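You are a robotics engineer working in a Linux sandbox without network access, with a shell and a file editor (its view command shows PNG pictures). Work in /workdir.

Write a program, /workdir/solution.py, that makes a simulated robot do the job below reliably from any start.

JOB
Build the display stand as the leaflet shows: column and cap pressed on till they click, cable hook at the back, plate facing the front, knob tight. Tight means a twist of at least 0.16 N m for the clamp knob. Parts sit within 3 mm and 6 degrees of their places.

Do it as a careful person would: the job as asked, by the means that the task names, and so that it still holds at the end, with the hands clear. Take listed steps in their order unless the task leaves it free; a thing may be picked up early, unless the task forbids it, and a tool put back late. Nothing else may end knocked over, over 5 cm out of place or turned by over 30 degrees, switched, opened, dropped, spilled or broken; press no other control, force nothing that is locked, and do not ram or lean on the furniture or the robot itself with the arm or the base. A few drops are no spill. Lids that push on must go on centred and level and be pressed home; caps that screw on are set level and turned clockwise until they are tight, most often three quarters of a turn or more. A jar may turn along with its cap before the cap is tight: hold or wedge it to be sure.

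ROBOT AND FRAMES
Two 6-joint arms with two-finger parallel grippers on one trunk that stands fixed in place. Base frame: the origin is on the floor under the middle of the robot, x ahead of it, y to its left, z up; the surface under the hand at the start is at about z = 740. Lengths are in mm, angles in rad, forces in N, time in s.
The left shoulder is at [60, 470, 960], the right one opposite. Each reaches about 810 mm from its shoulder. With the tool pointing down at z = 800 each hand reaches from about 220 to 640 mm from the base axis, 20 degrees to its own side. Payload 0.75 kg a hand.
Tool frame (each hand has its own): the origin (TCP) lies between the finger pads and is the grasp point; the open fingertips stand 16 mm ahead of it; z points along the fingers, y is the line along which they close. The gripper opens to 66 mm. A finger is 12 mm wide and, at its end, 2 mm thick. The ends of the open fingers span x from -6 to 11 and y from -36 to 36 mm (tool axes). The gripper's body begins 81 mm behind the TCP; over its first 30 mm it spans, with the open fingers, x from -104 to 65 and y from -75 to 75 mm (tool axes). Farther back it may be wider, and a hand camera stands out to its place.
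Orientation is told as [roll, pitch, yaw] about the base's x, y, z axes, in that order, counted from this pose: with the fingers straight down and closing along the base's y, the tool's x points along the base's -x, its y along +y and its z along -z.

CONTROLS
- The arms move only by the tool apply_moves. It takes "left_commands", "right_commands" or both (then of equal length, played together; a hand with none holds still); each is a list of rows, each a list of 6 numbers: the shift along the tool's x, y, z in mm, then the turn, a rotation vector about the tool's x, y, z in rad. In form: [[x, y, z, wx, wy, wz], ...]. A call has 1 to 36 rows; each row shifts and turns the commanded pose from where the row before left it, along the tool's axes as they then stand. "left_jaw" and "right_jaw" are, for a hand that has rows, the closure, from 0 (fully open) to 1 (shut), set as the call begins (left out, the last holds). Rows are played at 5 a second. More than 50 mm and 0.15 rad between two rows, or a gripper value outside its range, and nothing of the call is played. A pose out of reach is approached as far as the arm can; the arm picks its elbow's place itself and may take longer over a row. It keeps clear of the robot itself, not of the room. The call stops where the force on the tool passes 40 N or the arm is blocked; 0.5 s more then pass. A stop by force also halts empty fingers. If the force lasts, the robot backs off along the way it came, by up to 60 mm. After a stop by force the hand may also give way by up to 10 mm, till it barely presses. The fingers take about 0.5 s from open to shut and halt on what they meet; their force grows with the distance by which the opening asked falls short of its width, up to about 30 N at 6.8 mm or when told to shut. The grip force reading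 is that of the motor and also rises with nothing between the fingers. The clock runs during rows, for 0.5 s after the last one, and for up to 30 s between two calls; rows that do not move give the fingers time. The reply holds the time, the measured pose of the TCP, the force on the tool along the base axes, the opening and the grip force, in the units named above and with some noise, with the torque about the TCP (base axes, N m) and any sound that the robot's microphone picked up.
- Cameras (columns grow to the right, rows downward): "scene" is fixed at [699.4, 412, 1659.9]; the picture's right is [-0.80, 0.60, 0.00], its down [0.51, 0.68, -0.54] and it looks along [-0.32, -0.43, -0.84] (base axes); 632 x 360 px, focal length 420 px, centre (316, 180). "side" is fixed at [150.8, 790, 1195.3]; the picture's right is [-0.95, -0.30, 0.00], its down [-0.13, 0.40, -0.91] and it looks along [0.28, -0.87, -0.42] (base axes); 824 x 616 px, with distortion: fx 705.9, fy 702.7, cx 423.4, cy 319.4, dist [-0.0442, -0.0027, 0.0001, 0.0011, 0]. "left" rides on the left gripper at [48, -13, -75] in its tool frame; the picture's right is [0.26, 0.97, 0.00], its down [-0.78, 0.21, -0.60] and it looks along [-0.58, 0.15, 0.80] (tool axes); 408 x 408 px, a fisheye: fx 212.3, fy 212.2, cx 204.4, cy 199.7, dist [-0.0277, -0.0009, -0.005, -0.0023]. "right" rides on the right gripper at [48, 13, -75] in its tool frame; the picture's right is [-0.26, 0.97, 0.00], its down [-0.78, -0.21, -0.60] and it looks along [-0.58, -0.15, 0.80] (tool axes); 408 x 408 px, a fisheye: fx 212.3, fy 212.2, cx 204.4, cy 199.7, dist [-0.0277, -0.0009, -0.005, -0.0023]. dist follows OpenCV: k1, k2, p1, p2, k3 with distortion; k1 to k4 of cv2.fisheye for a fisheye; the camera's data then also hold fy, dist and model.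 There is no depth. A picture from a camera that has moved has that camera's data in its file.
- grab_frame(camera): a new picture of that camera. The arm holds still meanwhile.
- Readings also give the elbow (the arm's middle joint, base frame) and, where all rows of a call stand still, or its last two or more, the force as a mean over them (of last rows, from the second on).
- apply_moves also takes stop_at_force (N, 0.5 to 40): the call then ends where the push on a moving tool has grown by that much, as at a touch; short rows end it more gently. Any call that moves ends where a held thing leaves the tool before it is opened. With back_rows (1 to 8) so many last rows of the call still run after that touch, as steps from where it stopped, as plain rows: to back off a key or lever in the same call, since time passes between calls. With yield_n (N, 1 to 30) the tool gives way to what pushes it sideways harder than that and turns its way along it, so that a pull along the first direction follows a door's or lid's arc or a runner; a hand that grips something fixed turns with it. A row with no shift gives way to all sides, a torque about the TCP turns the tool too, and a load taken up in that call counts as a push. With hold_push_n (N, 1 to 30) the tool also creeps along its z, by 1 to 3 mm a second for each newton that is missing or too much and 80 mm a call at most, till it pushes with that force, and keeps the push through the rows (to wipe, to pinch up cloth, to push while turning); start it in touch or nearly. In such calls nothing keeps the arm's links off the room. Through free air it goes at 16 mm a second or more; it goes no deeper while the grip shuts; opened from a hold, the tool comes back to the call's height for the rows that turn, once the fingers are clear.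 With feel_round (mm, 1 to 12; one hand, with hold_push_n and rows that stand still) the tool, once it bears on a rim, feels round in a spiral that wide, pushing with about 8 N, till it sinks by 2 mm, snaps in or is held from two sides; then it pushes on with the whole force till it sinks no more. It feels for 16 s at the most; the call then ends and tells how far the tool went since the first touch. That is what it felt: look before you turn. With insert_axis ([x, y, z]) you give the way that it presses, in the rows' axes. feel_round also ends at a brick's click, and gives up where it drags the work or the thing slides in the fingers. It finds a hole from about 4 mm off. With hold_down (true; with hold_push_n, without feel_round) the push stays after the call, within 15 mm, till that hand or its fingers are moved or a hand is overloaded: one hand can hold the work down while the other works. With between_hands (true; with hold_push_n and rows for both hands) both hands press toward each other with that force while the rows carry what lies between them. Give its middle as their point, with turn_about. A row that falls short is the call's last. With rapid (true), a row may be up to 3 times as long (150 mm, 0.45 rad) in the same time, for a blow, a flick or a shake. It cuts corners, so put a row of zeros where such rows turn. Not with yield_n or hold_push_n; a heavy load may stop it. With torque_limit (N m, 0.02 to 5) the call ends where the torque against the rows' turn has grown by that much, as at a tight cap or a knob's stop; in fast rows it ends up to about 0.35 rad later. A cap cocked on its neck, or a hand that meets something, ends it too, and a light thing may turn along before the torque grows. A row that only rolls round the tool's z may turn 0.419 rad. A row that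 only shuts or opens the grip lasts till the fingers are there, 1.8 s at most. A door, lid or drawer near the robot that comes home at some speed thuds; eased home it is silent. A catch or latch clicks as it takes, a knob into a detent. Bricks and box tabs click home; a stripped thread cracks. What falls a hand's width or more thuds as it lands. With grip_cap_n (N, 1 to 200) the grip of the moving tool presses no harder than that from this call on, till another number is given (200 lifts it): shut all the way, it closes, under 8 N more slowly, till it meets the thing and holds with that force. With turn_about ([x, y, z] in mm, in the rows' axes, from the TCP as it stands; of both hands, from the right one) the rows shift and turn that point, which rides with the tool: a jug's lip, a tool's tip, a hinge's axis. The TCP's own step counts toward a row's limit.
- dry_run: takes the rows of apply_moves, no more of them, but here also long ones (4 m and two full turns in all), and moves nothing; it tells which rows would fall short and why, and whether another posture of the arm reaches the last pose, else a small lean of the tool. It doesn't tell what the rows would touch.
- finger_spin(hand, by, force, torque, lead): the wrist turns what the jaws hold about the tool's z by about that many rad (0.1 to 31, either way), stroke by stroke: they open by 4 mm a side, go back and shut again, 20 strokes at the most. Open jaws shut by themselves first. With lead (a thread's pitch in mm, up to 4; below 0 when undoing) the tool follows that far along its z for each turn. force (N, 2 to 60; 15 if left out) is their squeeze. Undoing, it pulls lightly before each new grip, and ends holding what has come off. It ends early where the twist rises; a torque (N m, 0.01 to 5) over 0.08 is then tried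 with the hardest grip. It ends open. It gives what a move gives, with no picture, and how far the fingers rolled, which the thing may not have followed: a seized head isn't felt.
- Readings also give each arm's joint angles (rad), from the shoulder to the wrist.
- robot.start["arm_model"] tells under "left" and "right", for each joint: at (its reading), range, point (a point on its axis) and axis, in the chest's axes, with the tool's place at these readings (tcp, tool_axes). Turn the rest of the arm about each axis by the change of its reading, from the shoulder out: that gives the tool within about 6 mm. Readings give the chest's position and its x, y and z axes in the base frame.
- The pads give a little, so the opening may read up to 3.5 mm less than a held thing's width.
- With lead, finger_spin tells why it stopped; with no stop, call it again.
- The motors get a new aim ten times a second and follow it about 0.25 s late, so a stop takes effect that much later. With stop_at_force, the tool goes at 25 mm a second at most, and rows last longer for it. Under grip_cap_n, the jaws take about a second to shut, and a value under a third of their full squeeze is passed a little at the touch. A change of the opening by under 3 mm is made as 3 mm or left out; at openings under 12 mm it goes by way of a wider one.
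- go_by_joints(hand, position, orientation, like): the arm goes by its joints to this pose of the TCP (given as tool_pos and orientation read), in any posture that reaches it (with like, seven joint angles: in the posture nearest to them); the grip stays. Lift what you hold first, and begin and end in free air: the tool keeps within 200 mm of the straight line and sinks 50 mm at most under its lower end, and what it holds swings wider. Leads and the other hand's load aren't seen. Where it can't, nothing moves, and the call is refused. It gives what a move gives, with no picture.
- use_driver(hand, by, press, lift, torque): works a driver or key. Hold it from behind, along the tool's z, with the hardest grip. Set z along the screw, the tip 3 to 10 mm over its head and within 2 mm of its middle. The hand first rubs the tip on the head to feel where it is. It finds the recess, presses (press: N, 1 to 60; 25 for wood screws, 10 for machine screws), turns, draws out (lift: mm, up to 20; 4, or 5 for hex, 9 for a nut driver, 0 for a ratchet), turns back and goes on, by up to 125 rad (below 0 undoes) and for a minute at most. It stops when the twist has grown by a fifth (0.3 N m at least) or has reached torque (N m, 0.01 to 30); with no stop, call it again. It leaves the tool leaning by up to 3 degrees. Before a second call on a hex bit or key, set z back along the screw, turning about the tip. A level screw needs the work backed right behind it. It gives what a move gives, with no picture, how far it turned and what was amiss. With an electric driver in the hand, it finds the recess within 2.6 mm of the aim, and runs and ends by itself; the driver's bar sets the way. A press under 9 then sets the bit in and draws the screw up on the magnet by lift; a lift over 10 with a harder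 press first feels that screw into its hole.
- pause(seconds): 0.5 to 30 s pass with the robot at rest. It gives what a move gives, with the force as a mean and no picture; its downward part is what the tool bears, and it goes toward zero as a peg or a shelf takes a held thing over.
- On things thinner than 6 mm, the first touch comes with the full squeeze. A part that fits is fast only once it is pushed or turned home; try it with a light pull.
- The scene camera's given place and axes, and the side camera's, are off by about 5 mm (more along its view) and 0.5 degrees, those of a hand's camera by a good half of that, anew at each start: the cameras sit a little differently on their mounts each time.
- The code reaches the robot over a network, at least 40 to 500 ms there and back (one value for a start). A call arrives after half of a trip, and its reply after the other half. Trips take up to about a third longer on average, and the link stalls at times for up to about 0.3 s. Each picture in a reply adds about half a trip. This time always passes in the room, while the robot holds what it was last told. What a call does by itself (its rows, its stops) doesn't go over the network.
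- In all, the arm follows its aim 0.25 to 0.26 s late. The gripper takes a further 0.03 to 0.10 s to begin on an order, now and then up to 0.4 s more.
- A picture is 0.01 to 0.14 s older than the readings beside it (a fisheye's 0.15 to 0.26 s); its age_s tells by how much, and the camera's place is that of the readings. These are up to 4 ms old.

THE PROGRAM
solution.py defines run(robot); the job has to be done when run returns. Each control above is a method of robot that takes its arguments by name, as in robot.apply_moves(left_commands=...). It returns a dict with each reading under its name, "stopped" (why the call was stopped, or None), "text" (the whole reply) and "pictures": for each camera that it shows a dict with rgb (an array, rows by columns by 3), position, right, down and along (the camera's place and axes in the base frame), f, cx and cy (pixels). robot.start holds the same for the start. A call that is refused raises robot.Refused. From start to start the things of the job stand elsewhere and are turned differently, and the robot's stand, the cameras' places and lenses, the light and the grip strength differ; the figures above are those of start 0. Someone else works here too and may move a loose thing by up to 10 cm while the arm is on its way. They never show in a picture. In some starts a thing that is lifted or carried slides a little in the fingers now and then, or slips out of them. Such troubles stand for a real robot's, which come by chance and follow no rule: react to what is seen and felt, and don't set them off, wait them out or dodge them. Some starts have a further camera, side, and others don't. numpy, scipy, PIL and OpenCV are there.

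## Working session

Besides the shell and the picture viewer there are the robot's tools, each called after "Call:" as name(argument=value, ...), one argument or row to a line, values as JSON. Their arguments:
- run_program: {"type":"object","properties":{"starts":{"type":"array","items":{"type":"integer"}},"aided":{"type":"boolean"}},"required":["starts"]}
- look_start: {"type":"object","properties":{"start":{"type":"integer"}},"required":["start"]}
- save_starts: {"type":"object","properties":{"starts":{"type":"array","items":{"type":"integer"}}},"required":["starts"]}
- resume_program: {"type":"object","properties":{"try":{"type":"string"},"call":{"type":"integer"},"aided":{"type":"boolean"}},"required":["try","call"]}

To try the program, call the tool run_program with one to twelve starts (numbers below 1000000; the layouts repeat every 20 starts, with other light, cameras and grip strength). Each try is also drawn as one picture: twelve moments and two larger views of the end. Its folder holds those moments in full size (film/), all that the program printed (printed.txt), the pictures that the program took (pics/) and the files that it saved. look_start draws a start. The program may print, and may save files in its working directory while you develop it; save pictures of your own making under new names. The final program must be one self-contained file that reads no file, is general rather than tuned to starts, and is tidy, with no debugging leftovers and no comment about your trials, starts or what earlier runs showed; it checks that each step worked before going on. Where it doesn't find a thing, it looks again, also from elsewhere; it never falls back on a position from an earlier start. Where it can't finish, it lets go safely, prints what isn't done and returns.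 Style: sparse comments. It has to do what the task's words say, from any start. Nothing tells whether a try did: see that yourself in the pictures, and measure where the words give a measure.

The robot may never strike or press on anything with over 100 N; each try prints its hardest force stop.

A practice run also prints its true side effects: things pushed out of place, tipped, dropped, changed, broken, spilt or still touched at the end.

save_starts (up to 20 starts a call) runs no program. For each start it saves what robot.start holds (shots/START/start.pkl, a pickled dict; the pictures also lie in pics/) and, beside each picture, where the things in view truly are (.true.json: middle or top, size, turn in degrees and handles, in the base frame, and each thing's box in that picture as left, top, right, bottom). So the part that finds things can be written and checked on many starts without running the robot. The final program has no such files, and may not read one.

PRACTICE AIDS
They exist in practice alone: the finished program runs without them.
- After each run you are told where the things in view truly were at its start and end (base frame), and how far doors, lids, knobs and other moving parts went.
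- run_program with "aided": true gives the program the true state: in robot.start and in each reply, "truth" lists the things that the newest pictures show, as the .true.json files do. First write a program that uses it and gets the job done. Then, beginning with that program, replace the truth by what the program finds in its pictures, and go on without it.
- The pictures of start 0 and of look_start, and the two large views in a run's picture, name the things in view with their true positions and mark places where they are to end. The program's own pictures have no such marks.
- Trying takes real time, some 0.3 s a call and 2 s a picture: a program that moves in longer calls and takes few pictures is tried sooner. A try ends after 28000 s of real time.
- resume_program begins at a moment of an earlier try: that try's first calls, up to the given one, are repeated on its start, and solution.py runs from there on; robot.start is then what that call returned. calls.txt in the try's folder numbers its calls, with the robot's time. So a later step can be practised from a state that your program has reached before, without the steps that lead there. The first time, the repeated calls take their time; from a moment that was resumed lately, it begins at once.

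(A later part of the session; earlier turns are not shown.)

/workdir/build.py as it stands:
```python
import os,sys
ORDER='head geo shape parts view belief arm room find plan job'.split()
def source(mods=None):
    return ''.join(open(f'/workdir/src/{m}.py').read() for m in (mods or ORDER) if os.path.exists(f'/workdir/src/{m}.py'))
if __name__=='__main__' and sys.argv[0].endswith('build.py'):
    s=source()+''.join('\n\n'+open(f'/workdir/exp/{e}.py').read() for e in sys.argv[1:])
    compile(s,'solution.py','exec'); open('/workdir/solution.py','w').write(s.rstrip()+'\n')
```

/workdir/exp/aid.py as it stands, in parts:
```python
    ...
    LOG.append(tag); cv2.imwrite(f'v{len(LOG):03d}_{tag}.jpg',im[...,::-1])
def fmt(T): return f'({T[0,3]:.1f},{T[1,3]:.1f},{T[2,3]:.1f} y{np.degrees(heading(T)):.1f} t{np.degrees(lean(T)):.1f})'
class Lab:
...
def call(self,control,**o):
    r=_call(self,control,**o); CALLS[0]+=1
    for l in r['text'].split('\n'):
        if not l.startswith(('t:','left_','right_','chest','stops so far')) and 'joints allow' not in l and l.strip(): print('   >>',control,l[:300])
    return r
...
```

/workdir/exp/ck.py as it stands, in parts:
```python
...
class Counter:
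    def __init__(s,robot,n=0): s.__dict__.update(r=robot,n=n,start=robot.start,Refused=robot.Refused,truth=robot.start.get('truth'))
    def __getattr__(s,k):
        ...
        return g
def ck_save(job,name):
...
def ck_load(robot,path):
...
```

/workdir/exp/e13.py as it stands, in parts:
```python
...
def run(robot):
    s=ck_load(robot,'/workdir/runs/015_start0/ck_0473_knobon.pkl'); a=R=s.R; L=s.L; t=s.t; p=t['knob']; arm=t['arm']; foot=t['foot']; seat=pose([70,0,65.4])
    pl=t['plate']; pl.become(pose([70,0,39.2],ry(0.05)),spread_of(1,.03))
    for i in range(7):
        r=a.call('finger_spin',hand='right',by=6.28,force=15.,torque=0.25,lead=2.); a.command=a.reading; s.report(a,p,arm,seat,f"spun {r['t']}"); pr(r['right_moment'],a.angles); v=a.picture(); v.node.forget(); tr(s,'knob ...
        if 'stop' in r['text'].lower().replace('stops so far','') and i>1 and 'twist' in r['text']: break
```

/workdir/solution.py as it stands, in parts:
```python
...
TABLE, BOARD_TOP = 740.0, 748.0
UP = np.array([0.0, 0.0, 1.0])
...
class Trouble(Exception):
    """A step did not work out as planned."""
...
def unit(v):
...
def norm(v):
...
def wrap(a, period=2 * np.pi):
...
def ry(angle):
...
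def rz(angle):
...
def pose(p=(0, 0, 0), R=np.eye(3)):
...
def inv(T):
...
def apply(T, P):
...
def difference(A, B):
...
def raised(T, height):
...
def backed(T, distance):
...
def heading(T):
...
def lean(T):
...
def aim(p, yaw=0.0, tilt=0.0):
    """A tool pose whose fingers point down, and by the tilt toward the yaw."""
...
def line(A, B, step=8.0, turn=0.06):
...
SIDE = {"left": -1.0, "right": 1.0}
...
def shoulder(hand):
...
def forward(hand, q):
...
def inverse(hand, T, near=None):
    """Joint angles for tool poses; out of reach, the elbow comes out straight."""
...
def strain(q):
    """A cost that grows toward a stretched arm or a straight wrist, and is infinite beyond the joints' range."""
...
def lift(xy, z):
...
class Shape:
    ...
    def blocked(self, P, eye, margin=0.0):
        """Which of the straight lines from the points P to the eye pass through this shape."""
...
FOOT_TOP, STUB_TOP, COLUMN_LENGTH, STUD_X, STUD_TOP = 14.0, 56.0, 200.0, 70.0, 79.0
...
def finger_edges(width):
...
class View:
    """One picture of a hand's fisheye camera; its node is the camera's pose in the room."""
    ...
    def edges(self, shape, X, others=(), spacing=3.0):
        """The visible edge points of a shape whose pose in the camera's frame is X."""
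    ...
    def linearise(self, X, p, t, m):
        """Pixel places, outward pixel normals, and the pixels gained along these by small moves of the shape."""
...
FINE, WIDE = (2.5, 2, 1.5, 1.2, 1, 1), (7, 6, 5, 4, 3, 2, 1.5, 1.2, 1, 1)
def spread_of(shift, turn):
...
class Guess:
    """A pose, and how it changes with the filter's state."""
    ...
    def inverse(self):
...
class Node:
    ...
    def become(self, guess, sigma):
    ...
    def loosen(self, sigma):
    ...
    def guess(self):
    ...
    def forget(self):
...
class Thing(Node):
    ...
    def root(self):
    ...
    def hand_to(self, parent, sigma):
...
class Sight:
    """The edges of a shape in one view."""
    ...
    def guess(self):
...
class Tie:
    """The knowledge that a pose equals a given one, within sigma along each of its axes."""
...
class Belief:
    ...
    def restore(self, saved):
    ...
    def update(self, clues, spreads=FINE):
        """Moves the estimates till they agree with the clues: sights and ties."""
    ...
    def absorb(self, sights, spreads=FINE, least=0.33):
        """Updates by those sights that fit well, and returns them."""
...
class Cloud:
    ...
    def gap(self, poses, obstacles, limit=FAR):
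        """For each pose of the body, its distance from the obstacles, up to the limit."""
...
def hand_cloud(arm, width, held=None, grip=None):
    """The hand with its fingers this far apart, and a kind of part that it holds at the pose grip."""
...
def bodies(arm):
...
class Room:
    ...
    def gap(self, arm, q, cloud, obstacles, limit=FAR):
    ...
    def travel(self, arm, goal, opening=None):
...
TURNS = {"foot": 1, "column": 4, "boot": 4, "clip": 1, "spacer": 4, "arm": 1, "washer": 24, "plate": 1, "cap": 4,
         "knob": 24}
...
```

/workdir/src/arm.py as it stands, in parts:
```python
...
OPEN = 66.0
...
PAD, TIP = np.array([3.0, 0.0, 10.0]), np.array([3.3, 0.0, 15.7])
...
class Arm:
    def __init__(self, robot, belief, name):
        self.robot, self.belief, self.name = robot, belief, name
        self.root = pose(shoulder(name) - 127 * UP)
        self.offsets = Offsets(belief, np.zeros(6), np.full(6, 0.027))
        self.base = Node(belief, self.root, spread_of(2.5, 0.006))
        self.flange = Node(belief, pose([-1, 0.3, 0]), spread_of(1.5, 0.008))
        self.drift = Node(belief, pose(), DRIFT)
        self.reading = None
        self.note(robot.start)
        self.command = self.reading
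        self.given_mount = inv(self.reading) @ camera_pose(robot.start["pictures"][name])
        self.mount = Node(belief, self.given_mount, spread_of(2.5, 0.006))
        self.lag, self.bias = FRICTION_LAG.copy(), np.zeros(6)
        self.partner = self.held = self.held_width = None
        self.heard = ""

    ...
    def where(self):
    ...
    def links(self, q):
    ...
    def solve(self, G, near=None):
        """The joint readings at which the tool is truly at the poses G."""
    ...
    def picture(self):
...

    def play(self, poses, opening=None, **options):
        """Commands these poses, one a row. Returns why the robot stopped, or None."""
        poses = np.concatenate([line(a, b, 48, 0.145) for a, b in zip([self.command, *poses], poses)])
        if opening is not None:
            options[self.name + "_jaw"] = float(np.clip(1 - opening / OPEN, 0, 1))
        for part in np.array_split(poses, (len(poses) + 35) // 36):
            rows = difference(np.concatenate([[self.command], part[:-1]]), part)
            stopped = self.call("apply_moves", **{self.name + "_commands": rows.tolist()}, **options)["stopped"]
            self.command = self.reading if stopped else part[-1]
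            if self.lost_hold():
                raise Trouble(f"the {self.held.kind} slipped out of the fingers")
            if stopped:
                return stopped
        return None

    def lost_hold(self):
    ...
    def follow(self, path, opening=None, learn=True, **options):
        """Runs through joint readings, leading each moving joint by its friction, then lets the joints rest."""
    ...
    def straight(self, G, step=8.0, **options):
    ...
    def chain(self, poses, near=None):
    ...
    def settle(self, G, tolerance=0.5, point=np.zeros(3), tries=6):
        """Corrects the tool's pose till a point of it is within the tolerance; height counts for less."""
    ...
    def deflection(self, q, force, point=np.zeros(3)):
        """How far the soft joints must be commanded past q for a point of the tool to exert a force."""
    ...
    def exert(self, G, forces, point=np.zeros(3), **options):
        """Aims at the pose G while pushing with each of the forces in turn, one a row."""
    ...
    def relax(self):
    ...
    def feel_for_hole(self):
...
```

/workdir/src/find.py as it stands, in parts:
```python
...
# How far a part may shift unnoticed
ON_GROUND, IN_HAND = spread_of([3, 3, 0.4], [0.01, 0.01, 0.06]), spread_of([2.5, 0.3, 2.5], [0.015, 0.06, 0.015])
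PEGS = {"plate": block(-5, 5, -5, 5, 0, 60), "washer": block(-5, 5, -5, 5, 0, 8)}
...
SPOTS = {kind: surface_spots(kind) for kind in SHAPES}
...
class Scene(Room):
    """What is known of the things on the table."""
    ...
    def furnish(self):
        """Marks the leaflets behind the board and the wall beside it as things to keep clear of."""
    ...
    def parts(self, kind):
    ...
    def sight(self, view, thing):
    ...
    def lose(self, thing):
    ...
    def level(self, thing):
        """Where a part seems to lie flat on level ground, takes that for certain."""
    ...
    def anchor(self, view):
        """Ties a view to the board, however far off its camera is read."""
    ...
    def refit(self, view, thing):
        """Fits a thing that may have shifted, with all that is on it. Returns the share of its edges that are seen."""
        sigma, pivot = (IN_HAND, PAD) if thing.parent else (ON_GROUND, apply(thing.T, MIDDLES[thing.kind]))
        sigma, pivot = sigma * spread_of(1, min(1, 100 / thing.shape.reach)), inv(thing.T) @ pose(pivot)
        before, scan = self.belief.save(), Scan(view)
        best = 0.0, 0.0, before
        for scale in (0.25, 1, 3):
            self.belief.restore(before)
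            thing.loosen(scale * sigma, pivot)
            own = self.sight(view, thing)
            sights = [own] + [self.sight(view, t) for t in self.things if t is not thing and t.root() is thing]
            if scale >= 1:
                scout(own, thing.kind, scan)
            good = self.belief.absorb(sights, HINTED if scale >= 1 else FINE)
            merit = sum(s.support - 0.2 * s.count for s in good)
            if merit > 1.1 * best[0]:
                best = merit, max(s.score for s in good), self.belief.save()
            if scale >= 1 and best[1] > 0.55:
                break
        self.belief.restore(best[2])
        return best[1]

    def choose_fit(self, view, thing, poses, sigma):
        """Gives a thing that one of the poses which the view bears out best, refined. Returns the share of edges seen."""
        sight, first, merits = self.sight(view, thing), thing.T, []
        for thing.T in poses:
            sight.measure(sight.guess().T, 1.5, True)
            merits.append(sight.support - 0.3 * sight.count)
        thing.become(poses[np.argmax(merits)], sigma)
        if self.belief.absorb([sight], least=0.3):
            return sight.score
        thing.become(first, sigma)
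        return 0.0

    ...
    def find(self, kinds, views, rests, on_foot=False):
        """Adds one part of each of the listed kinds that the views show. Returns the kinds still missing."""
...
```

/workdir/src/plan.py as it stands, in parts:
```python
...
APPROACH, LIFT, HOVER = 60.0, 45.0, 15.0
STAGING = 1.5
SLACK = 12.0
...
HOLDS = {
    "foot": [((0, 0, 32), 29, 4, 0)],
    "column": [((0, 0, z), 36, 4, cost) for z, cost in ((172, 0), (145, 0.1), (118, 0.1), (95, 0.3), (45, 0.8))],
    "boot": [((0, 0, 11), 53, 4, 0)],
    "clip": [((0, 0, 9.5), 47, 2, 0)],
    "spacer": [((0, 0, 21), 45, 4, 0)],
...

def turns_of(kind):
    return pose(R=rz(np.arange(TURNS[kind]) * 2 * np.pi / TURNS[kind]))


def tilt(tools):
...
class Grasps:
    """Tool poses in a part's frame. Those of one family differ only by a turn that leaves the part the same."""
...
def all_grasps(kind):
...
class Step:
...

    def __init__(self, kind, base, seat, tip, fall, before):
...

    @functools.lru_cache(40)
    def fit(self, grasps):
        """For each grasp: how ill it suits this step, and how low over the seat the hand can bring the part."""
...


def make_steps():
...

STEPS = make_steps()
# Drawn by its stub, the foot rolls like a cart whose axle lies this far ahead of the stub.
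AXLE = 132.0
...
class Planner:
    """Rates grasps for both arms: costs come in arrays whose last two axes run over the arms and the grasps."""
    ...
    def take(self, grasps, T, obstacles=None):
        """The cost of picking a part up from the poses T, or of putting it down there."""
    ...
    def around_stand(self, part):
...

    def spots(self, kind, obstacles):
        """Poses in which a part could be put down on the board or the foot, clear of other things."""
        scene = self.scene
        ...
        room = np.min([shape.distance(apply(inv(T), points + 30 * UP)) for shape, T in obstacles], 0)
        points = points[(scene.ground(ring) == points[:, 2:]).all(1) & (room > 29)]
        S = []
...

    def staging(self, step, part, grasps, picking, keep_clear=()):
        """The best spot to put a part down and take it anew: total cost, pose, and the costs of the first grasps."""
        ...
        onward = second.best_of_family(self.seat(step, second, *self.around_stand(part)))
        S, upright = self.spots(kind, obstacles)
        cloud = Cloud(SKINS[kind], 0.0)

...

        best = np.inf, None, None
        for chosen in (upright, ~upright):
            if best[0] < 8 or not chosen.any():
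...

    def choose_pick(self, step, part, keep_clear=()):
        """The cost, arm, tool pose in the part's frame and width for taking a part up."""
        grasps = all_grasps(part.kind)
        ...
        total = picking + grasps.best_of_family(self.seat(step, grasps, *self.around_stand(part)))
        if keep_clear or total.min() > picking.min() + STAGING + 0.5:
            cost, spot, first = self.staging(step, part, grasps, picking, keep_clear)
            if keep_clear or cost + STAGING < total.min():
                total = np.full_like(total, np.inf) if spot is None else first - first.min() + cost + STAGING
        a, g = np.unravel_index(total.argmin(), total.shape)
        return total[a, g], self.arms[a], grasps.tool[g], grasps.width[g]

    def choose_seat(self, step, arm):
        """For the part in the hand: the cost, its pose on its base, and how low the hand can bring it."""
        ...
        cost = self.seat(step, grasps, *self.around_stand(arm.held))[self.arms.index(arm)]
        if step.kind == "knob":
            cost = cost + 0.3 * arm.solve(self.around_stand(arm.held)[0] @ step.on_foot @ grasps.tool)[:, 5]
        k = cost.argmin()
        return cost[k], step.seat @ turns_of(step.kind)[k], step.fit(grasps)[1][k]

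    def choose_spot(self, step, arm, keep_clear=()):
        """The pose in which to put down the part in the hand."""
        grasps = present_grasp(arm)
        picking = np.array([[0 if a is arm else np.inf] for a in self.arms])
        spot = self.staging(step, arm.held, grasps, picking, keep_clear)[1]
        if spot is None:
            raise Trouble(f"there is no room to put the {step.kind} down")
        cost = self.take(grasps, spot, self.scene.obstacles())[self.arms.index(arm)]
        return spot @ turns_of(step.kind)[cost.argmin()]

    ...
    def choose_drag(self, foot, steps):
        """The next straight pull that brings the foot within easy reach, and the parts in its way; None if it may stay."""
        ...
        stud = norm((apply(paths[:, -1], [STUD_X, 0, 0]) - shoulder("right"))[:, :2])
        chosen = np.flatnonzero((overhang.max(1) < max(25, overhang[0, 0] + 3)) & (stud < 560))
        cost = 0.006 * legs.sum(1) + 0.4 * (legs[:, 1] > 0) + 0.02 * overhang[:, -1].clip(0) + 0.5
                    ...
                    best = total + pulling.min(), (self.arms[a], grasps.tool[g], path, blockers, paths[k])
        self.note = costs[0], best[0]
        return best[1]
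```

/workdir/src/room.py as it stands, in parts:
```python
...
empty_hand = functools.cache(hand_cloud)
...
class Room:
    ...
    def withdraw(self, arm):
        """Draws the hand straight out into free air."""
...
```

```bash
cd /workdir && python3 - <<'E'
s=open('src/find.py').read()
s=s.replace("spread_of([3, 3, 0.4], [0.01, 0.01, 0.06])","spread_of([3, 3, 2], [0.02, 0.02, 0.06])")
s=s.replace('''        self.belief.restore(best[2])
        return best[1]''','''        self.belief.restore(best[2])
        if best[1] and not thing.parent:
            self.level(thing)
        return best[1]''')
open('src/find.py','w').write(s)

s=open('src/plan.py').read()
s=s.replace('''    def spots(self, kind, obstacles):
        """Poses in which a part could be put down on the board or the foot, clear of other things."""''','''    def spots(self, kind, obstacles, highest):
        """Poses in which a part could be put down on the board or the foot, clear of other things."""''')
s=s.replace("& (room > 29)]","& (room > 29) & (points[:, 2] <= highest)]")
s=s.replace("self.spots(kind, obstacles)","self.spots(kind, obstacles, BOARD_TOP + FOOT_TOP * (not keep_clear))")
s=s.replace('''    def choose_pick(self, step, part, keep_clear=()):
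        """The cost, arm, tool pose in the part's frame and width for taking a part up."""''','''    def best(self, grasps, costs):
        a, g = np.unravel_index(costs.argmin(), costs.shape)
        if not np.isfinite(costs[a, g]):
            raise OutOfReach(f"neither hand can get at the {grasps.kind}")
        return self.arms[a], grasps.tool[g], grasps.width[g]

    def choose_pick(self, step, part, keep_clear=()):
        """The arm, the tool's pose in the part's frame and the width for taking a part up."""''')
s=s.replace('''        if keep_clear or total.min() > picking.min() + STAGING + 0.5:
            cost, spot, first = self.staging(step, part, grasps, picking, keep_clear)
            if keep_clear or cost + STAGING < total.min():
                total = np.full_like(total, np.inf) if spot is None else first - first.min() + cost + STAGING
        a, g = np.unravel_index(total.argmin(), total.shape)
        return total[a, g], self.arms[a], grasps.tool[g], grasps.width[g]
''','''        if keep_clear or total.min() > picking.min() + step.detour() + 0.5:
            cost, _, first = self.staging(step, part, grasps, picking, keep_clear)
            if keep_clear or cost + step.detour() < total.min():
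                total = first
        return self.best(grasps, total)

    def choose_touch(self, part, tools, width):
        """The same for the easiest of some given tool poses."""
        grasps = Grasps(part.kind, tools, width, 0.0, range(len(tools)), 0.5)
        G = part.where() @ grasps.tool
        ways = backed(G[:, None], np.array([APPROACH, APPROACH / 2, 0]))
        return self.best(grasps, self.costs(grasps, ways, tilt(G) < 1.1, self.scene.obstacles([part])))

    def choose_view(self, part):
        """An arm and its joint readings for a clear, slanting view of a part."""
        scene, random, best = self.scene, self.scene.random, (np.inf, None, None)
        spots, obstacles = apply(part.where(), SPOTS[part.kind]), scene.obstacles()
        for arm in self.arms:
            x, y, _ = spots.mean(0) - shoulder(arm.name)
            G = aim(np.zeros(3), np.arctan2(y, x) + random.uniform(-1.3, 1.3, 120), random.uniform(-0.3, 0.35, 120))
            ray = G[:, :3, :3] @ arm.mount.T[:3, :3] @ unit([0, -0.3, 1])
            eyes = spots.mean(0) - random.uniform(150, 260, (120, 1)) * ray
            G[:, :3, 3] = eyes - G[:, :3, :3] @ arm.mount.T[:3, 3]
            q = arm.solve(G)
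            costs = strain(q) + 0.25 * norm((q - arm.q) * [2, 2, 1, 1, 1, 0.5]) + norm(eyes - spots.mean(0)) / 200
            costs[scene.gap(arm, q, empty_hand(OPEN), obstacles) < 25] = np.inf
            for k in np.argsort(costs)[:20]:
                hidden = np.any([t.shape.blocked(apply(inv(t.where()), spots), apply(inv(t.where()), eyes[k]), -1)
                                 for t in scene.things[1:] if t is not part], 0)
                best = min(best, (costs[k] + 3 * hidden.mean(), arm, q[k]), key=lambda b: b[0])
        if not np.isfinite(best[0]):
            raise Trouble(f"the {part.kind} cannot be looked at")
        return best[1:]
''')
s=s.replace('''        best = np.inf, None, None
        for chosen in (upright''','''        best = np.inf, None, picking + np.inf
        for chosen in (upright''')
s=s.replace('''        """The pose in which to put down the part in the hand."""''','''        """The cost of putting down the part in the hand, and its pose there."""''')
s=s.replace('''        spot = self.staging(step, arm.held, grasps, picking, keep_clear)[1]
        if spot is None:
            raise Trouble(f"there is no room to put the {step.kind} down")
        cost = self.take(grasps, spot, self.scene.obstacles())[self.arms.index(arm)]
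        return spot @ turns_of(step.kind)[cost.argmin()]''','''        cost, spot, _ = self.staging(step, arm.held, grasps, picking, keep_clear)
        if spot is None:
            return cost, None
        return cost, spot @ turns_of(step.kind)[self.take(grasps, spot, self.scene.obstacles())[self.arms.index(arm)].argmin()]''')
s=s.replace('''        if step.kind == "knob":
            cost = cost + 0.3 * arm.solve(self.around_stand(arm.held)[0] @ step.on_foot @ grasps.tool)[:, 5]
''','')
s=s.replace('''
    @functools.lru_cache(40)''','''        self.part, self.fast, self.regrasps = None, False, 0

    def detour(self):
        """The cost of putting the part down to take it anew."""
        return STAGING * (1 + self.regrasps)

    @functools.lru_cache(40)''')
s=s.replace('''STEPS = make_steps()
''','')
s=s.replace('''def turns_of(kind):''','''class OutOfReach(Trouble):
    """No grasp was found."""


def turns_of(kind):''')
s=s.replace('''        self.note = costs[0], best[0]
''','')
s=s.replace("max(25, overhang[0, 0] + 3)","max(45, overhang[0, 0] + 3)")
open('src/plan.py','w').write(s.rstrip()+'\n\n\n')
E
cat > src/work.py <<'E'
# Looking at things and handling them

PARK = (290, 340, 1020, 0, 0)
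LOOKOUTS = np.array([(420, 40, 1010, 0.7, 0.15), (360, 110, 1010, 0.5, -0.2), (530, 180, 1010, 0, 0.2),
                     (530, 330, 1010, -0.6, -0.2), (380, 280, 1010, 0.9, -0.1), PARK])
# Parts that are easy to tell come first
SEARCH_ORDER = (["foot"], ["arm", "plate", "knob", "clip", "boot", "cap"], ["washer", "spacer", "spacer", "column"])
DRAG_FORCE = 16.0


class Missing(Trouble):
    def __init__(self, thing):
        super().__init__(f"the {thing.kind} is not where it was")
        self.thing = thing


def posture(arm, x, outward, z, yaw, slant):
    side = SIDE[arm.name]
    return inverse(arm.name, aim([x, -side * outward, z], side * yaw, slant))


class Worker:
    def __init__(self, robot):
        self.robot, self.belief = robot, Belief()
        self.scene = Scene(self.belief)
        self.arms = [Arm(robot, self.belief, name) for name in SIDE]
        self.planner = Planner(self.scene, self.arms)
        for arm, partner in itertools.permutations(self.arms):
            arm.partner = partner
            view = View(robot.start["pictures"][arm.name], arm.mount, pose(), arm.width)
            self.belief.update([Sight(view, finger_edges(arm.width), lambda: Guess(pose()))], WIDE)

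    def park(self, arm):
        if norm(arm.q - posture(arm, *PARK)) > 0.1:
            self.scene.travel(arm, posture(arm, *PARK))

    def go(self, arm, q, opening=None):
        self.park(arm.partner)
        self.scene.travel(arm, q, opening)

    def shoot(self, arm):
        view = arm.picture()
        view.screens = bodies(arm.partner)
        return view

    def look(self, arm, *doubtful):
        """Fits the estimates to a new picture. The doubtful things may have shifted, and have to be seen."""
        scene, view = self.scene, self.shoot(arm)
        self.belief.absorb([scene.sight(view, t) for t in scene.things if t.root() not in doubtful])
        unseen = [thing for thing in doubtful if scene.refit(view, thing) < 0.38]
        view.node.forget()
        if unseen:
            raise Missing(unseen[0])

    def search(self, groups, rests):
        """Looks over the table, and then again from elsewhere, till a part of each listed kind is found."""
        scene, views = self.scene, []
        try:
            for lap in range(2):
                for arm, lookout in itertools.product(self.arms, LOOKOUTS):
                    q = posture(arm, *lookout + lap * scene.random.uniform(-1, 1, 5) * [50, 50, 30, 0.5, 0.15])
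                    if np.isfinite(strain(q)) and scene.gap(arm, q[None], hand_cloud(OPEN, arm.held), scene.obstacles()) > 20:
                        self.go(arm, q, None if arm.held else OPEN)
                        views.append(self.shoot(arm))
                        if not scene.anchor(views[-1]):
                            views.pop().node.forget()
                for on_foot in (False, True):
                    groups = [kinds and views and scene.find(kinds, views, rests, on_foot) for kinds in groups]
                    if views and not any(groups):
                        return
                    rests = all_rests
        finally:
            for view in views:
                view.node.forget()

    def reach(self, arm, part, tool, width):
        """Brings the fingers to a pose in a part's frame, checking on the way that the part is still there."""
        planned = part.where() @ tool
        self.go(arm, arm.solve(backed(planned, APPROACH)), min(width + SLACK, OPEN) if width else 0)
        self.look(arm, part.root())
        if norm(difference(planned, part.where() @ tool) * spread_of(1, 50)) > 15:
            raise Trouble(f"the {part.kind} has shifted")
        arm.settle(backed(part.where() @ tool, 25), 1.5, tries=3)
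        self.look(arm, part.root())
        arm.straight(backed(part.where() @ tool, 10))
        arm.settle(backed(part.where() @ tool, 10), 1, PAD, tries=3)
        arm.straight(part.where() @ tool, 4)

    def grasp(self, arm, part, tool, width):
        self.reach(arm, part, tool, width)
        if arm.settle(part.where() @ tool, 1, PAD, tries=3) > 4:
            raise Trouble(f"the fingers did not get round the {part.kind}")
        arm.grip(0)
        if not width - 5 < arm.width < width + 4:
            raise Trouble(f"the fingers did not shut on the {part.kind}")

    def pick(self, arm, part, tool, width):
        self.grasp(arm, part, tool, width)
        part.hand_to(arm, np.zeros(6))
        part.loosen(spread_of(1.2, 0.03), tool @ pose(PAD))
        arm.held, arm.held_width = part, arm.width
        centred = spread_of([99, 0.4, 99], [0.02, 9, 0.02 if TURNS[part.kind] < 12 else 9])
        self.belief.update([Tie(lambda: part.guess() @ tool @ pose(PAD), pose(PAD), centred)], (1, 1))
        arm.straight(raised(arm.where(), LIFT), 6)
        self.look(arm, part)

    def put(self, arm, spot):
        part = arm.held
        self.go(arm, arm.solve(raised(spot, LIFT) @ inv(part.T)))
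        self.look(arm, part)
        arm.straight(raised(spot, 6) @ inv(part.T))
        arm.settle(raised(spot, 5) @ inv(part.T), 2, tries=3)
        arm.straight(raised(spot, -1.5) @ inv(part.T), 2, learn=False)
        part.hand_to(None, spread_of(1, 0.02))
        self.scene.level(part)
        self.let_go(arm)

    def let_go(self, arm):
        arm.held = None
        arm.relax()
        arm.grip(min(arm.width + SLACK + 2, OPEN))
        self.scene.withdraw(arm)

    def drag(self, arm, foot, tool, path):
        """Slides the foot by its stub."""
        self.grasp(arm, foot, tool, HOLDS["foot"][0][1])
        path = foot.T @ inv(path[0]) @ path
        pull = DRAG_FORCE * unit(path[-1, :3, 3] - path[0, :3, 3])
        poses = np.concatenate([line(a, b, 5) for a, b in zip(path @ tool, path[1:] @ tool)])
        lead = [q + arm.bias + arm.deflection(q, pull, PAD) for q in arm.chain(poses)]
        arm.play(forward(arm.name, np.array(lead + lead[-1:])))
        arm.relax()
        T = arm.where() @ inv(tool)
        foot.become(pose(lift(T[:2, 3], BOARD_TOP), rz(heading(T))), spread_of([3, 3, 0.3], [0.003, 0.003, 0.08]))
        self.scene.board.loosen(spread_of([1.5, 1.5, 0], [0, 0, 0.005]))
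        self.let_go(arm)
        self.look(arm, foot)

    def recover(self, trouble):
        """Frees the hands after a trouble, and forgets what has turned out wrong."""
        for arm in self.arms:
            if arm.held:
                arm.play([arm.command] * 3, check=False)
            if arm.lost_hold():
                self.scene.lose(arm.held)
                arm.held = None
            if self.scene.gap(arm, arm.q[None], hand_cloud(arm.width, arm.held), self.scene.obstacles()) < 12:
                self.scene.withdraw(arm) if arm.held else self.let_go(arm)
        if isinstance(trouble, Missing) and not trouble.thing.parent:
            self.find_again(trouble.thing)

    def find_again(self, thing):
        """Searches for a thing that has been moved; what is on it goes with it."""
        scene = self.scene
        family = [t for t in scene.things if t.root() is thing]
        scene.things = [t for t in scene.things if t not in family]
        known = scene.parts(thing.kind)
        try:
            self.search([[thing.kind]], all_rests)
        finally:
            for found in [t for t in scene.parts(thing.kind) if t not in known]:
                thing.become(found.guess(), np.zeros(6))
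                scene.lose(found)
            scene.things += family

    def persist(self, advance, tries):
        """Works on, recovering from each trouble, till advance reports that it is through."""
        last = None
        for _ in range(tries):
            try:
                if last:
                    trouble, last = last, None
                    self.recover(trouble)
                if advance():
                    return
            except Trouble as trouble:
                print(f"Trouble: {trouble}.")
                last = trouble
        raise last or Trouble("it did not work after many tries")


E
cat > src/job.py <<'E'
# The job

CLICKING = ("column", "cap")
PLAY = {"column": spread_of(0.2, 0.004), "arm": spread_of([0.5, 0.5, 0.5], 0.02), "plate": spread_of(0.7, 0.04)}
PRESSES = (10, 15, 19, 22, 25, 28, 31, 34)
# The plate creeps along as the knob is turned, so it starts this far the other way
PLATE_LEAD = 0.17
PITCH, STROKE, KNOB_OPENING = 1.25, 2.4, 40.0
TIGHT = 0.34


def play_of(kind):
    return PLAY.get(kind, spread_of(0.6, 0.02))


class Job(Worker):
    def __init__(self, robot):
        super().__init__(robot)
        self.steps, self.done = make_steps(), 0
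        self.plate_lead = PLATE_LEAD / 2

    def run(self):
        try:
            self.persist(self.survey, 2)
            self.persist(self.draw_near, 10)
            for step in self.steps:
                self.persist(functools.partial(self.advance, step), 18)
                print(f"The {step.kind} is on.")
                self.done += 1
        except (Trouble, self.robot.Refused) as trouble:
            print(f"Giving up: {trouble}. Not done: {', '.join(step.kind for step in self.steps[self.done:])}.")
        self.clear_hands()

    def clear_hands(self):
        for arm in self.arms:
            try:
                self.recover(None)
                if arm.held:
                    spot = self.planner.choose_spot(self.step_of(arm.held), arm)[1]
                    self.let_go(arm) if spot is None else self.put(arm, spot)
                self.park(arm)
            except (Trouble, self.robot.Refused) as trouble:
                print(f"The {arm.name} hand may not be clear: {trouble}.")

    def part(self, kind):
        return self.scene.parts(kind)[0]

    def step_of(self, part):
        return next(step for step in self.steps if step.kind == part.kind and not step.part)

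    def holder(self):
        return next((arm for arm in self.arms if arm.held), None)

    def survey(self):
        self.park(self.arms[0])
        self.search(SEARCH_ORDER, usual_rests)
        if not self.scene.parts("foot"):
            raise Trouble("the foot was not found")
        self.scene.furnish()
        return True

    def draw_near(self):
        """Slides the foot to where both hands can work on it, after clearing its way."""
        foot = self.part("foot")
        plan = self.planner.choose_drag(foot, self.steps)
        if not plan:
            return True
        arm, tool, path, blockers, whole_way = plan
        keep_clear = [(foot.shape, T) for T in whole_way[::-3]]
        for part in [holder.held for holder in self.arms if holder.held] + blockers:
            if not part.parent:
                hand, grip, width = self.planner.choose_pick(self.step_of(part), part, keep_clear)
                self.pick(hand, part, grip, width)
            self.set_down(part.parent, self.planner.choose_spot(self.step_of(part), part.parent, keep_clear)[1])
        self.drag(arm, foot, tool, path)
        return False

    def set_down(self, arm, spot):
        if spot is None:
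            raise Trouble(f"there is no room to put the {arm.held.kind} down")
        self.put(arm, spot)

    def advance(self, step):
        """Takes a step one stage further. Returns whether it is complete."""
        arm = self.holder()
        if step.part:
            return self.secure(step)
        if not arm:
            self.fetch(step)
            return False
        cost, seat, low = self.planner.choose_seat(step, arm)
        if cost > step.detour() + 0.5:
            other, spot = self.planner.choose_spot(step, arm)
            if other + step.detour() <= cost:
                step.regrasps += 1
                self.set_down(arm, spot)
                return False
        self.install(step, arm, seat, low)
        return False

    def loose_parts(self, kind):
        return [part for part in self.scene.parts(kind) if not part.parent]

    def fetch(self, step):
        if not self.loose_parts(step.kind):
            self.search([[step.kind]], all_rests)
        if not self.loose_parts(step.kind):
            raise Trouble(f"the {step.kind} was not found")
        part = self.loose_parts(step.kind)[0]
        arm, tool, width = self.planner.choose_pick(step, part)
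        self.pick(arm, part, tool, width)

    def install(self, step, arm, seat, low):
        part, base = arm.held, self.part(step.base)
        if step.kind == "plate":
            seat = seat @ pose(R=rz(PLATE_LEAD))
        arm.heard = ""
        self.thread(arm, base, seat, step.entry)
        grip, step.part, step.rest, arm.held = part.T, part, seat, None
        part.parent = base
        part.become(seat, play_of(step.kind))
        if step.kind != "knob":
            arm.straight(raised(base.where() @ seat, low) @ inv(grip), learn=False)
        if step.kind in CLICKING:
            step.fast = self.press(arm, base.where() @ seat @ inv(grip), grip[:3, 3])
        self.let_go(arm)

    def thread(self, arm, base, seat, entry):
        """Gets the part in the hand onto the tip of its post."""
        part = arm.held

        def goal(height):
            return raised(base.where() @ seat, height) @ inv(part.T)

        def entered():
            self.look(arm, part)
            x, y, z, _ = (inv(base.where() @ seat) @ part.where())[:, 3]
            return z < entry - 3.5 and np.hypot(x, y) < 4

        self.go(arm, arm.solve(goal(entry + HOVER)))
        for attempt in range(4):
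            for height in (entry + 9, entry + 4):
                base.loosen(play_of(base.kind) / 2)
                self.look(arm, part, base.root())
                arm.settle(goal(height), 0.6, part.T[:3, 3])
            arm.straight(goal(max(entry - 8, 0)), 3, learn=False)
            if entered():
                return
            arm.feel_for_hole()
            if entered():
                return
            arm.straight(goal(entry + 10), learn=False)
        raise Trouble(f"the {part.kind} does not go onto its place")

    def press(self, arm, G, point):
        """Pushes down ever harder, till a click is heard."""
        for force in PRESSES:
            if "snap" in arm.heard or arm.exert(G, [-force * UP] * 2, point):
                break
        arm.relax()
        return "snap" in arm.heard

    def inspect(self, step):
        """Looks at a part on its post. Returns how high it is over its seat, or None if it is not seen."""
        part, scene = step.part, self.scene
        arm, q = self.planner.choose_view(part)
        self.go(arm, q, OPEN)
        part.parent.loosen(play_of(step.base))
        view = self.shoot(arm)
        self.belief.absorb([scene.sight(view, t) for t in scene.things if t is not part])
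        turns = np.arange(-0.5, 0.51, 0.05) if step.kind == "plate" else [0.0]
        poses = [step.rest @ pose(height * UP, rz(turn) @ ry(0.05 * (step.kind == "plate")))
                 for height in np.arange(0, step.entry + 1, 1.5) for turn in turns]
        seen = scene.choose_fit(view, part, poses, play_of(step.kind) + spread_of([0, 0, 0.7], 0))
        view.node.forget()
        return part.T[2, 3] - step.seat[2, 3] if seen else None

    def secure(self, step):
        """Checks a part on its post and works on what is amiss. Returns whether all is well."""
        part, height = step.part, self.inspect(step)
        if step.kind == "knob":
            return self.clamp(step, height)
        if step.kind in CLICKING and not step.fast:
            self.press_with_tips(step)
        elif height is not None and height > 2.5:
            self.push_home(step)
        else:
            return True
        return False

    def press_with_tips(self, step):
        point = [14.6, 0, COLUMN_LENGTH] if step.kind == "column" else [0, 0, 18]
        tools = [turn @ aim(point, 0, slant) @ pose(-TIP) for turn in turns_of(step.kind) for slant in np.arange(0, 0.9, 0.1)]
        arm, tool, _ = self.planner.choose_touch(step.part, tools, 0)
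        arm.heard = ""
        self.reach(arm, step.part, tool, 0)
        step.fast = self.press(arm, step.part.where() @ tool, TIP)
        self.scene.withdraw(arm)

    def push_home(self, step):
        """Takes hold of a part that is stuck on its post, and leads it down."""
        part, grasps = step.part, all_grasps(step.kind)
        fit, low = step.fit(grasps)
        usable = np.isfinite(fit) & (grasps.width == grasps.width[0])
        arm, tool, width = self.planner.choose_touch(part, grasps.tool[usable], grasps.width[0])
        self.grasp(arm, part, tool, width)
        lowest = low[norm(difference(tool, grasps.tool)).argmin()]
        height = min(lowest, part.T[2, 3] - step.seat[2, 3])
        arm.straight(raised(part.parent.where() @ step.rest, height - 3) @ tool, learn=False)
        part.become(step.rest, play_of(step.kind))
        self.let_go(arm)

    # The knob

    def clamp(self, step, height):
        plate = self.part("plate")
        if not step.fast:
            self.tighten(step, 8.0 if height is None else height)
            return False
        self.inspect(self.steps[7])
        askew = wrap(heading(plate.where()) - heading(self.part("foot").T))
        if abs(askew) < 0.055:
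            return True
        self.slacken(step)
        self.swivel(plate, 0.03 - askew)
        return False

    def at_knob(self, arm, height, roll):
        """The joint readings that put the hand's roll axis on the stud, with the pads round the knob."""
        middle = apply(self.part("arm").where() @ self.steps[-1].seat, (HOLDS["knob"][0][0][2] + height + PAD[2]) * UP)
        return np.r_[arm.solve(aim(middle) @ arm.flange.T @ arm.drift.T)[:5], roll]

    def come_to_knob(self, height, roll):
        arm = min(self.arms, key=lambda a: strain(self.at_knob(a, 0, 0), True) + strain(self.at_knob(a, 50, 0), True))
        self.go(arm, self.at_knob(arm, height + 50, roll), KNOB_OPENING + 4)
        for above in (20, 0):
            self.part("arm").loosen(play_of("arm") / 2)
            self.look(arm, self.part("foot"))
            arm.straight(arm.links(self.at_knob(arm, height + above, roll))[1], 5)
        return arm

    def hold_knob(self, arm, height, roll):
        arm.settle(arm.links(self.at_knob(arm, height, roll))[1], 0.8, PAD * UP, tries=4)
        arm.grip(0)
        if not 26 < arm.width < 34:
            raise Trouble("the fingers did not shut on the knob")

    def roll(self, arm, height, roll, **options):
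        goal = self.at_knob(arm, height, roll)
        start = np.r_[goal[:5], arm.q[5]]
        return arm.follow(np.linspace(start, goal, int(abs(roll - start[5]) / 0.11) + 2)[1:], learn=False, **options)

    def tighten(self, step, height):
        arm = self.come_to_knob(height, -STROKE)
        for _ in range(13):
            self.hold_knob(arm, height, -STROKE)
            lower = max(height - PITCH * STROKE / np.pi, 0)
            if self.roll(arm, lower, STROKE - 0.3, torque_limit=0.25) and self.twist_home(arm):
                step.fast = True
                break
            arm.grip(KNOB_OPENING)
            height = lower
            self.roll(arm, height, -STROKE)
        step.part.become(raised(step.rest, height * (not step.fast)), play_of("knob"))
        self.let_go(arm)

    def twist_home(self, arm):
        """Turns on in small steps till the twist tells that the knob is tight."""
        q = arm.q
        for turn in np.arange(0.05, 0.45, 0.04):
            arm.play(forward(arm.name, q + arm.bias + [0, 0, 0, 0, 0, turn])[None])
            if arm.twist > TIGHT:
                return True
        return False

    def slacken(self, step):
        arm = self.come_to_knob(0, 1.0)
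        self.hold_knob(arm, 0, 1.0)
        step.fast = False
        self.roll(arm, 0.3, -1.0)
        self.let_go(arm)

    def swivel(self, plate, angle):
        """Turns the plate on the stud by the top edge of its blade."""
        tools = [aim([46.6, 0, 52], yaw, slant) @ pose(-PAD) for yaw in (np.pi / 2, -np.pi / 2) for slant in np.arange(-0.4, 0.7, 0.1)]
        arm, tool, width = self.planner.choose_touch(plate, tools, 3.2)
        self.grasp(arm, plate, tool, width)
        plate.become(plate.guess() @ pose(R=rz(angle)), play_of("plate"))
        arm.straight(plate.where() @ tool, 2, learn=False)
        arm.settle(plate.where() @ tool, 0.7, PAD, tries=3)
        self.let_go(arm)


def run(robot):
    Job(robot).run()
E
sed -i "s/find plan job/find plan work job/" build.py
python3 - <<'E'
s=open('/workdir/src/arm.py').read()
s=s.replace("def play(self, poses, opening=None, **options):","def play(self, poses, opening=None, check=True, **options):")
s=s.replace("            if self.lost_hold():\n","            if check and self.lost_hold():\n")
open('/workdir/src/arm.py','w').write(s)
E
cat > exp/dbg.py <<'E'
import time
LOG=[]; T0=time.time(); FROM=None; SNAP=True
def pr(*a): print(f'[{JOB.robot.n}]',*a,flush=True)
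def fmt(T): return f'({T[0,3]:.1f},{T[1,3]:.1f},{T[2,3]:.1f} y{np.degrees(heading(T)):.1f} t{np.degrees(lean(T)):.1f})'
def f6(d): return '['+' '.join(f'{x:.1f}' for x in d*spread_of(1,57.3))+']'
def overlay(view,items,scale=2,gamma=0.7):
    im=cv2.resize((255*(view.rgb/255.)**gamma).astype(np.uint8),None,fx=scale,fy=scale,interpolation=cv2.INTER_CUBIC)
    for shape,X,others in items:
        p,t,m,w,c=view.edges(shape,X,others)
        if not len(p): continue
        uv,n,J=view.linearise(X,p,t,m); o,st=view.search(uv,n,1)
        for q,a,b in zip(uv,o,st):
            cv2.circle(im,tuple(((q+0.5)*scale*16-8).astype(int)),12,(0,255,0) if abs(a)<0.8 and b>0.3 else (255,0,255),-1,cv2.LINE_AA,4)
    return im
def snap(view,things,tag):
    im=overlay(view,[(t.shape,inv(view.node.T)@t.where(),[(o.shape,o.where()) for o in things if o is not t]) for t in things])
    cv2.imwrite(f'v{JOB.robot.n:04d}_{tag}.jpg',im[...,::-1])
def wrap_method(cls,name,before=None,after=None):
    f=getattr(cls,name)
    def g(s,*a,**k):
        m=before(s,*a,**k) if before else None
        r=f(s,*a,**k)
        if after: after(r,m,s,*a,**k)
        return r
    setattr(cls,name,g)
def true_of(kind,near):
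    c=[t for t in JOB.robot.truth or [] if NAMES.get(t['name'],[0])[0]==kind]
    if not c: return ''
    t=min(c,key=lambda t:norm(t['centre']-near[:3,3])); return f"true{t['centre']} y{t['yaw']-90:.0f} t{t['tilt']} mine{apply(near,NAMES[t['name']][1]).round(0)}"
def _refit(r,m,s,view,thing):
    pr(f'    refit {thing.kind} {r:.2f} moved {f6(difference(m,thing.T))}')
    if SNAP: snap(view,s.things,thing.kind)
wrap_method(Scene,'refit',lambda s,v,t:t.T,_refit)
def _cf(r,m,s,view,thing,*a):
    pr(f'    seen on post {thing.kind} {r:.2f} {fmt(thing.T)}',true_of(thing.kind,thing.where())); snap(view,s.things,'post_'+thing.kind)
wrap_method(Scene,'choose_fit',None,_cf)
wrap_method(Scene,'find',None,lambda r,m,s,kinds,views,*a:pr('  find',kinds,len(views),'views; missing',r))
def _call(r,m,s,control,**o):
    for l in r['text'].split('\n'):
        if not l.startswith(('t:','left_','right_','chest','stops so far')) and 'joints allow' not in l and l.strip(): pr('   >>',l[:200])
wrap_method(Arm,'call',None,_call)
def _settle(r,m,s,G,*a,**k): pr(f'    settle {r:.1f} in {JOB.robot.n-m} calls {f6(difference(G,s.where()))}')
wrap_method(Arm,'settle',lambda s,*a,**k:JOB.robot.n,_settle)
wrap_method(Worker,'reach',lambda s,arm,part,tool,w:pr(f'  reach {arm.name} {part.kind} at {fmt(part.where())} tilt {np.degrees(tilt(part.where()@tool)):.0f} q {arm.solve(part.where()@tool)}',true_of(part.kind,part.where())))
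wrap_method(Worker,'pick',None,lambda r,m,s,arm,part,tool,w:pr(f'  picked width {arm.width} off {f6(difference(pose(PAD),part.T@tool@pose(PAD)))}'))
wrap_method(Worker,'put',lambda s,arm,spot:pr('  put',fmt(spot)))
wrap_method(Worker,'drag',lambda s,arm,foot,tool,path:pr('  drag',fmt(path[0]),fmt(path[-1])),lambda r,m,s,arm,foot,*a:pr('  dragged',fmt(foot.T),true_of('foot',foot.T)))
CUR={}
def _inst(s,step,arm,seat,low): CUR.update(step=step,seat=seat); pr(f'  install {step.kind} {arm.name} low {low:.0f} entry {step.entry:.0f} tilt {np.degrees(tilt(s.part(step.base).where()@seat@inv(arm.held.T))):.0f}')
wrap_method(Job,'install',_inst,lambda r,m,s,*a:CUR.clear())
def _look(r,m,s,arm,*d):
    if CUR and arm.held: pr('     on seat',f6(difference(s.part(CUR['step'].base).where()@CUR['seat'],arm.held.where())))
wrap_method(Worker,'look',None,_look)
wrap_method(Arm,'exert',None,lambda r,m,s,G,forces,*a,**k:pr(f'    exert {-forces[0][2]:.0f} dz {s.where()[2,3]-G[2,3]:.1f} F {JOB.robot.last[s.name+"_force"]}'))
wrap_method(Job,'roll',None,lambda r,m,s,arm,h,roll,**k:pr(f'    roll h {h:.1f} to {arm.q[5]:.2f} twist {arm.twist} w {arm.width}'))
wrap_method(Job,'twist_home',None,lambda r,m,s,arm:pr(f'    twist_home {r} {arm.q[5]:.2f} twist {arm.twist}'))
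wrap_method(Job,'swivel',lambda s,p,a:pr(f'  swivel {np.degrees(a):.1f}'))
def _adv(s,*a):
    name=a[0].kind if a else 'near'; ck_save(s,name); pr('==',name,f'real {time.time()-T0:.0f} sim {JOB.robot.last.get("t",0):.0f}')
wrap_method(Job,'advance',_adv); wrap_method(Job,'draw_near',_adv)
def run(robot):
    global JOB
    if FROM:
        JOB=ck_load(robot,FROM); near=FROM.endswith('near.pkl'); JOB.survey=lambda:True
        if not near: JOB.draw_near=lambda:True
        steps=JOB.steps; JOB.steps_all=steps
        try:
            if near: JOB.persist(JOB.__class__.draw_near.__get__(JOB),10)
            del JOB.survey
            if not near: del JOB.draw_near
            for step in steps[JOB.done:]:
                JOB.persist(functools.partial(JOB.advance,step),18); print('on:',step.kind); JOB.done+=1
        except Trouble as t: print('gave up',t)
        JOB.clear_hands()
    else:
        JOB=Job(Counter(robot)); JOB.run()
    pr('end',f'real {time.time()-T0:.0f}')
E
python3 - <<'E'
s=open('/workdir/exp/dbg.py').read()
a=s.index("        JOB=ck_load"); b=s.index("            for step in steps[")
s=s[:a]+"        JOB=ck_load(robot,FROM); steps=JOB.steps\n        try:\n            if FROM.endswith('near.pkl'): JOB.persist(JOB.draw_near,10)\n"+s[b:]
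open('/workdir/exp/dbg.py','w').write(s)
s=open('/workdir/exp/ck.py').read()
s=s.replace("truth=robot.start.get('truth'))","truth=robot.start.get('truth'),last=robot.start)").replace("s.n+=1","s.n+=1; s.last=r")
open('/workdir/exp/ck.py','w').write(s)
E
sed -i "s/v%03d/v%04d/" show.py; python3 build.py util ck dbg && python3 -c "exec(open('solution.py').read())" && wc -l solution.py; python3 -m pyflakes solution.py 2>&1 | head
```

```text
2352 solution.py
python3.13: No module named pyflakes
```

```bash
cd /workdir && python3 - <<'E'
s=open('src/work.py').read()
s=s.replace('''                for on_foot in (False, True):
                    groups = [kinds and views and scene.find(kinds, views, rests, on_foot) for kinds in groups]
                    if views and not any(groups):
''','''                for on_foot in (False, True) if views else ():
                    groups = [scene.find(kinds, views, rests, on_foot) for kinds in groups if kinds]
                    if not any(groups):
''')
open('src/work.py','w').write(s)
E
python3 build.py util ck dbg
```

```text
(no output)
```

Call:
run_program(
  starts=[0],
  aided=true,
)

```text
start 0: the program ran to its end; ended at 1078 s after 453 calls; force stops 4, the hardest at 43 N; side effects: none; picture: runs/021_start0/film.png
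truly, at the start (base frame, mm): display stand foot middle [402.0, -68.0, 776.0], turned -7.0 degrees; column boot middle [535.0, 130.0, 758.0], turned -90.0 degrees; cable clip middle [433.0, 117.0, 755.0], turned -69.0 degrees; height spacer middle [416.0, 352.0, 757.0], turned 164.0 degrees; height spacer middle [306.0, 333.0, 757.0], turned -41.0 degrees; stand arm middle [398.0, -435.0, 779.0], turned -146.0 degrees; swivel washer middle [535.0, -325.0, 758.0], turned -90.0 degrees; mounting plate middle [512.0, -230.0, 799.0], turned -90.0 degrees; stand column middle [540.0, 230.0, 848.0], turned -90.0 degrees; clamp knob middle [437.0, -308.0, 756.0], turned 61.0 degrees; column cap middle [356.0, 153.0, 757.0], turned 5.0 degrees; cream parts board middle [445.0, -40.0, 774.0], turned -90.0 degrees; display stand leaflet middle [715.0, -40.0, 873.0], turned -90.0 degrees
truly, at the end (base frame, mm): 
in row 9 (left hand): the arm was blocked (hand on something outside); the commanded pose is now the measured one.
[343] == boot real 3498 sim 775
[343]   install boot left low 0 entry 200 tilt 66
Trouble: no free way for the left arm.
[345] == boot real 3527 sim 781
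[345]   install boot left low 0 entry 200 tilt 66
Trouble: no free way for the left arm.
[347] == boot real 3549 sim 787
[347]   install boot left low 0 entry 200 tilt 66
Trouble: no free way for the left arm.
[349] == boot real 3569 sim 793
[349]   install boot left low 0 entry 200 tilt 66
Trouble: no free way for the left arm.
[351] == boot real 3591 sim 799
[351]   install boot left low 0 entry 200 tilt 66
Trouble: no free way for the left arm.
[353] == boot real 3615 sim 806
[353]   install boot left low 0 entry 200 tilt 66
Trouble: no free way for the left arm.
[355] == boot real 3641 sim 812
[355]   install boot left low 0 entry 200 tilt 66
Trouble: no free way for the left arm.
[357] == boot real 3664 sim 819
[357]   install boot left low 0 entry 200 tilt 66
Trouble: no free way for the left arm.
[359] == boot real 3689 sim 825
[359]   install boot left low 0 entry 200 tilt 66
[361]    >> the left wrist leant on something, up to 7 N
[362]    >> left hand out of reach, approached as far as the arm can: row 9 (row 9: joint 5 at its end (1 is at the shoulder); short by 19.0 mm and 0.017 rad)
[363]     refit boot 0.79 moved [-0.3 -0.1 0.1 0.1 0.0 0.3]
[363]     refit foot 0.00 moved [0.0 0.0 0.0 0.0 0.0 0.0]
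Trouble: the foot is not where it was.
[400]   find ['foot'] 9 views; missing ['foot']
[400]   find ['foot'] 9 views; missing ['foot']
[436]   find ['foot'] 21 views; missing ['foot']
[436]   find ['foot'] 21 views; missing ['foot']
[436] == boot real 4312 sim 0
[436]   install boot left low 0 entry 200 tilt 66
Trouble: no free way for the left arm.
[438] == boot real 4357 sim 1035
[438]   install boot left low 0 entry 200 tilt 66
Trouble: no free way for the left arm.
Giving up: no free way for the left arm. Not done: boot, clip, spacer, spacer, arm, washer, plate, cap, knob.
[440]   put (543.6,173.1,748.0 y90.0 t0.0)
[443]     refit boot 0.74 moved [5.6 -0.5 0.6 -0.2 0.3 0.2]
[443]      on seat [-193.0 149.9 -36.7 -14.0 -3.4 178.4]
[447]     settle 74.3 in 3 calls [42.9 -34.9 -49.7 4.1 0.2 2.7]
[448]    >> stopped in row 21 (left hand): the force on the tool passed its limit at 40 N (the readings are from after the stop); the commanded pose is now the measured one
[453] end real 4510
```

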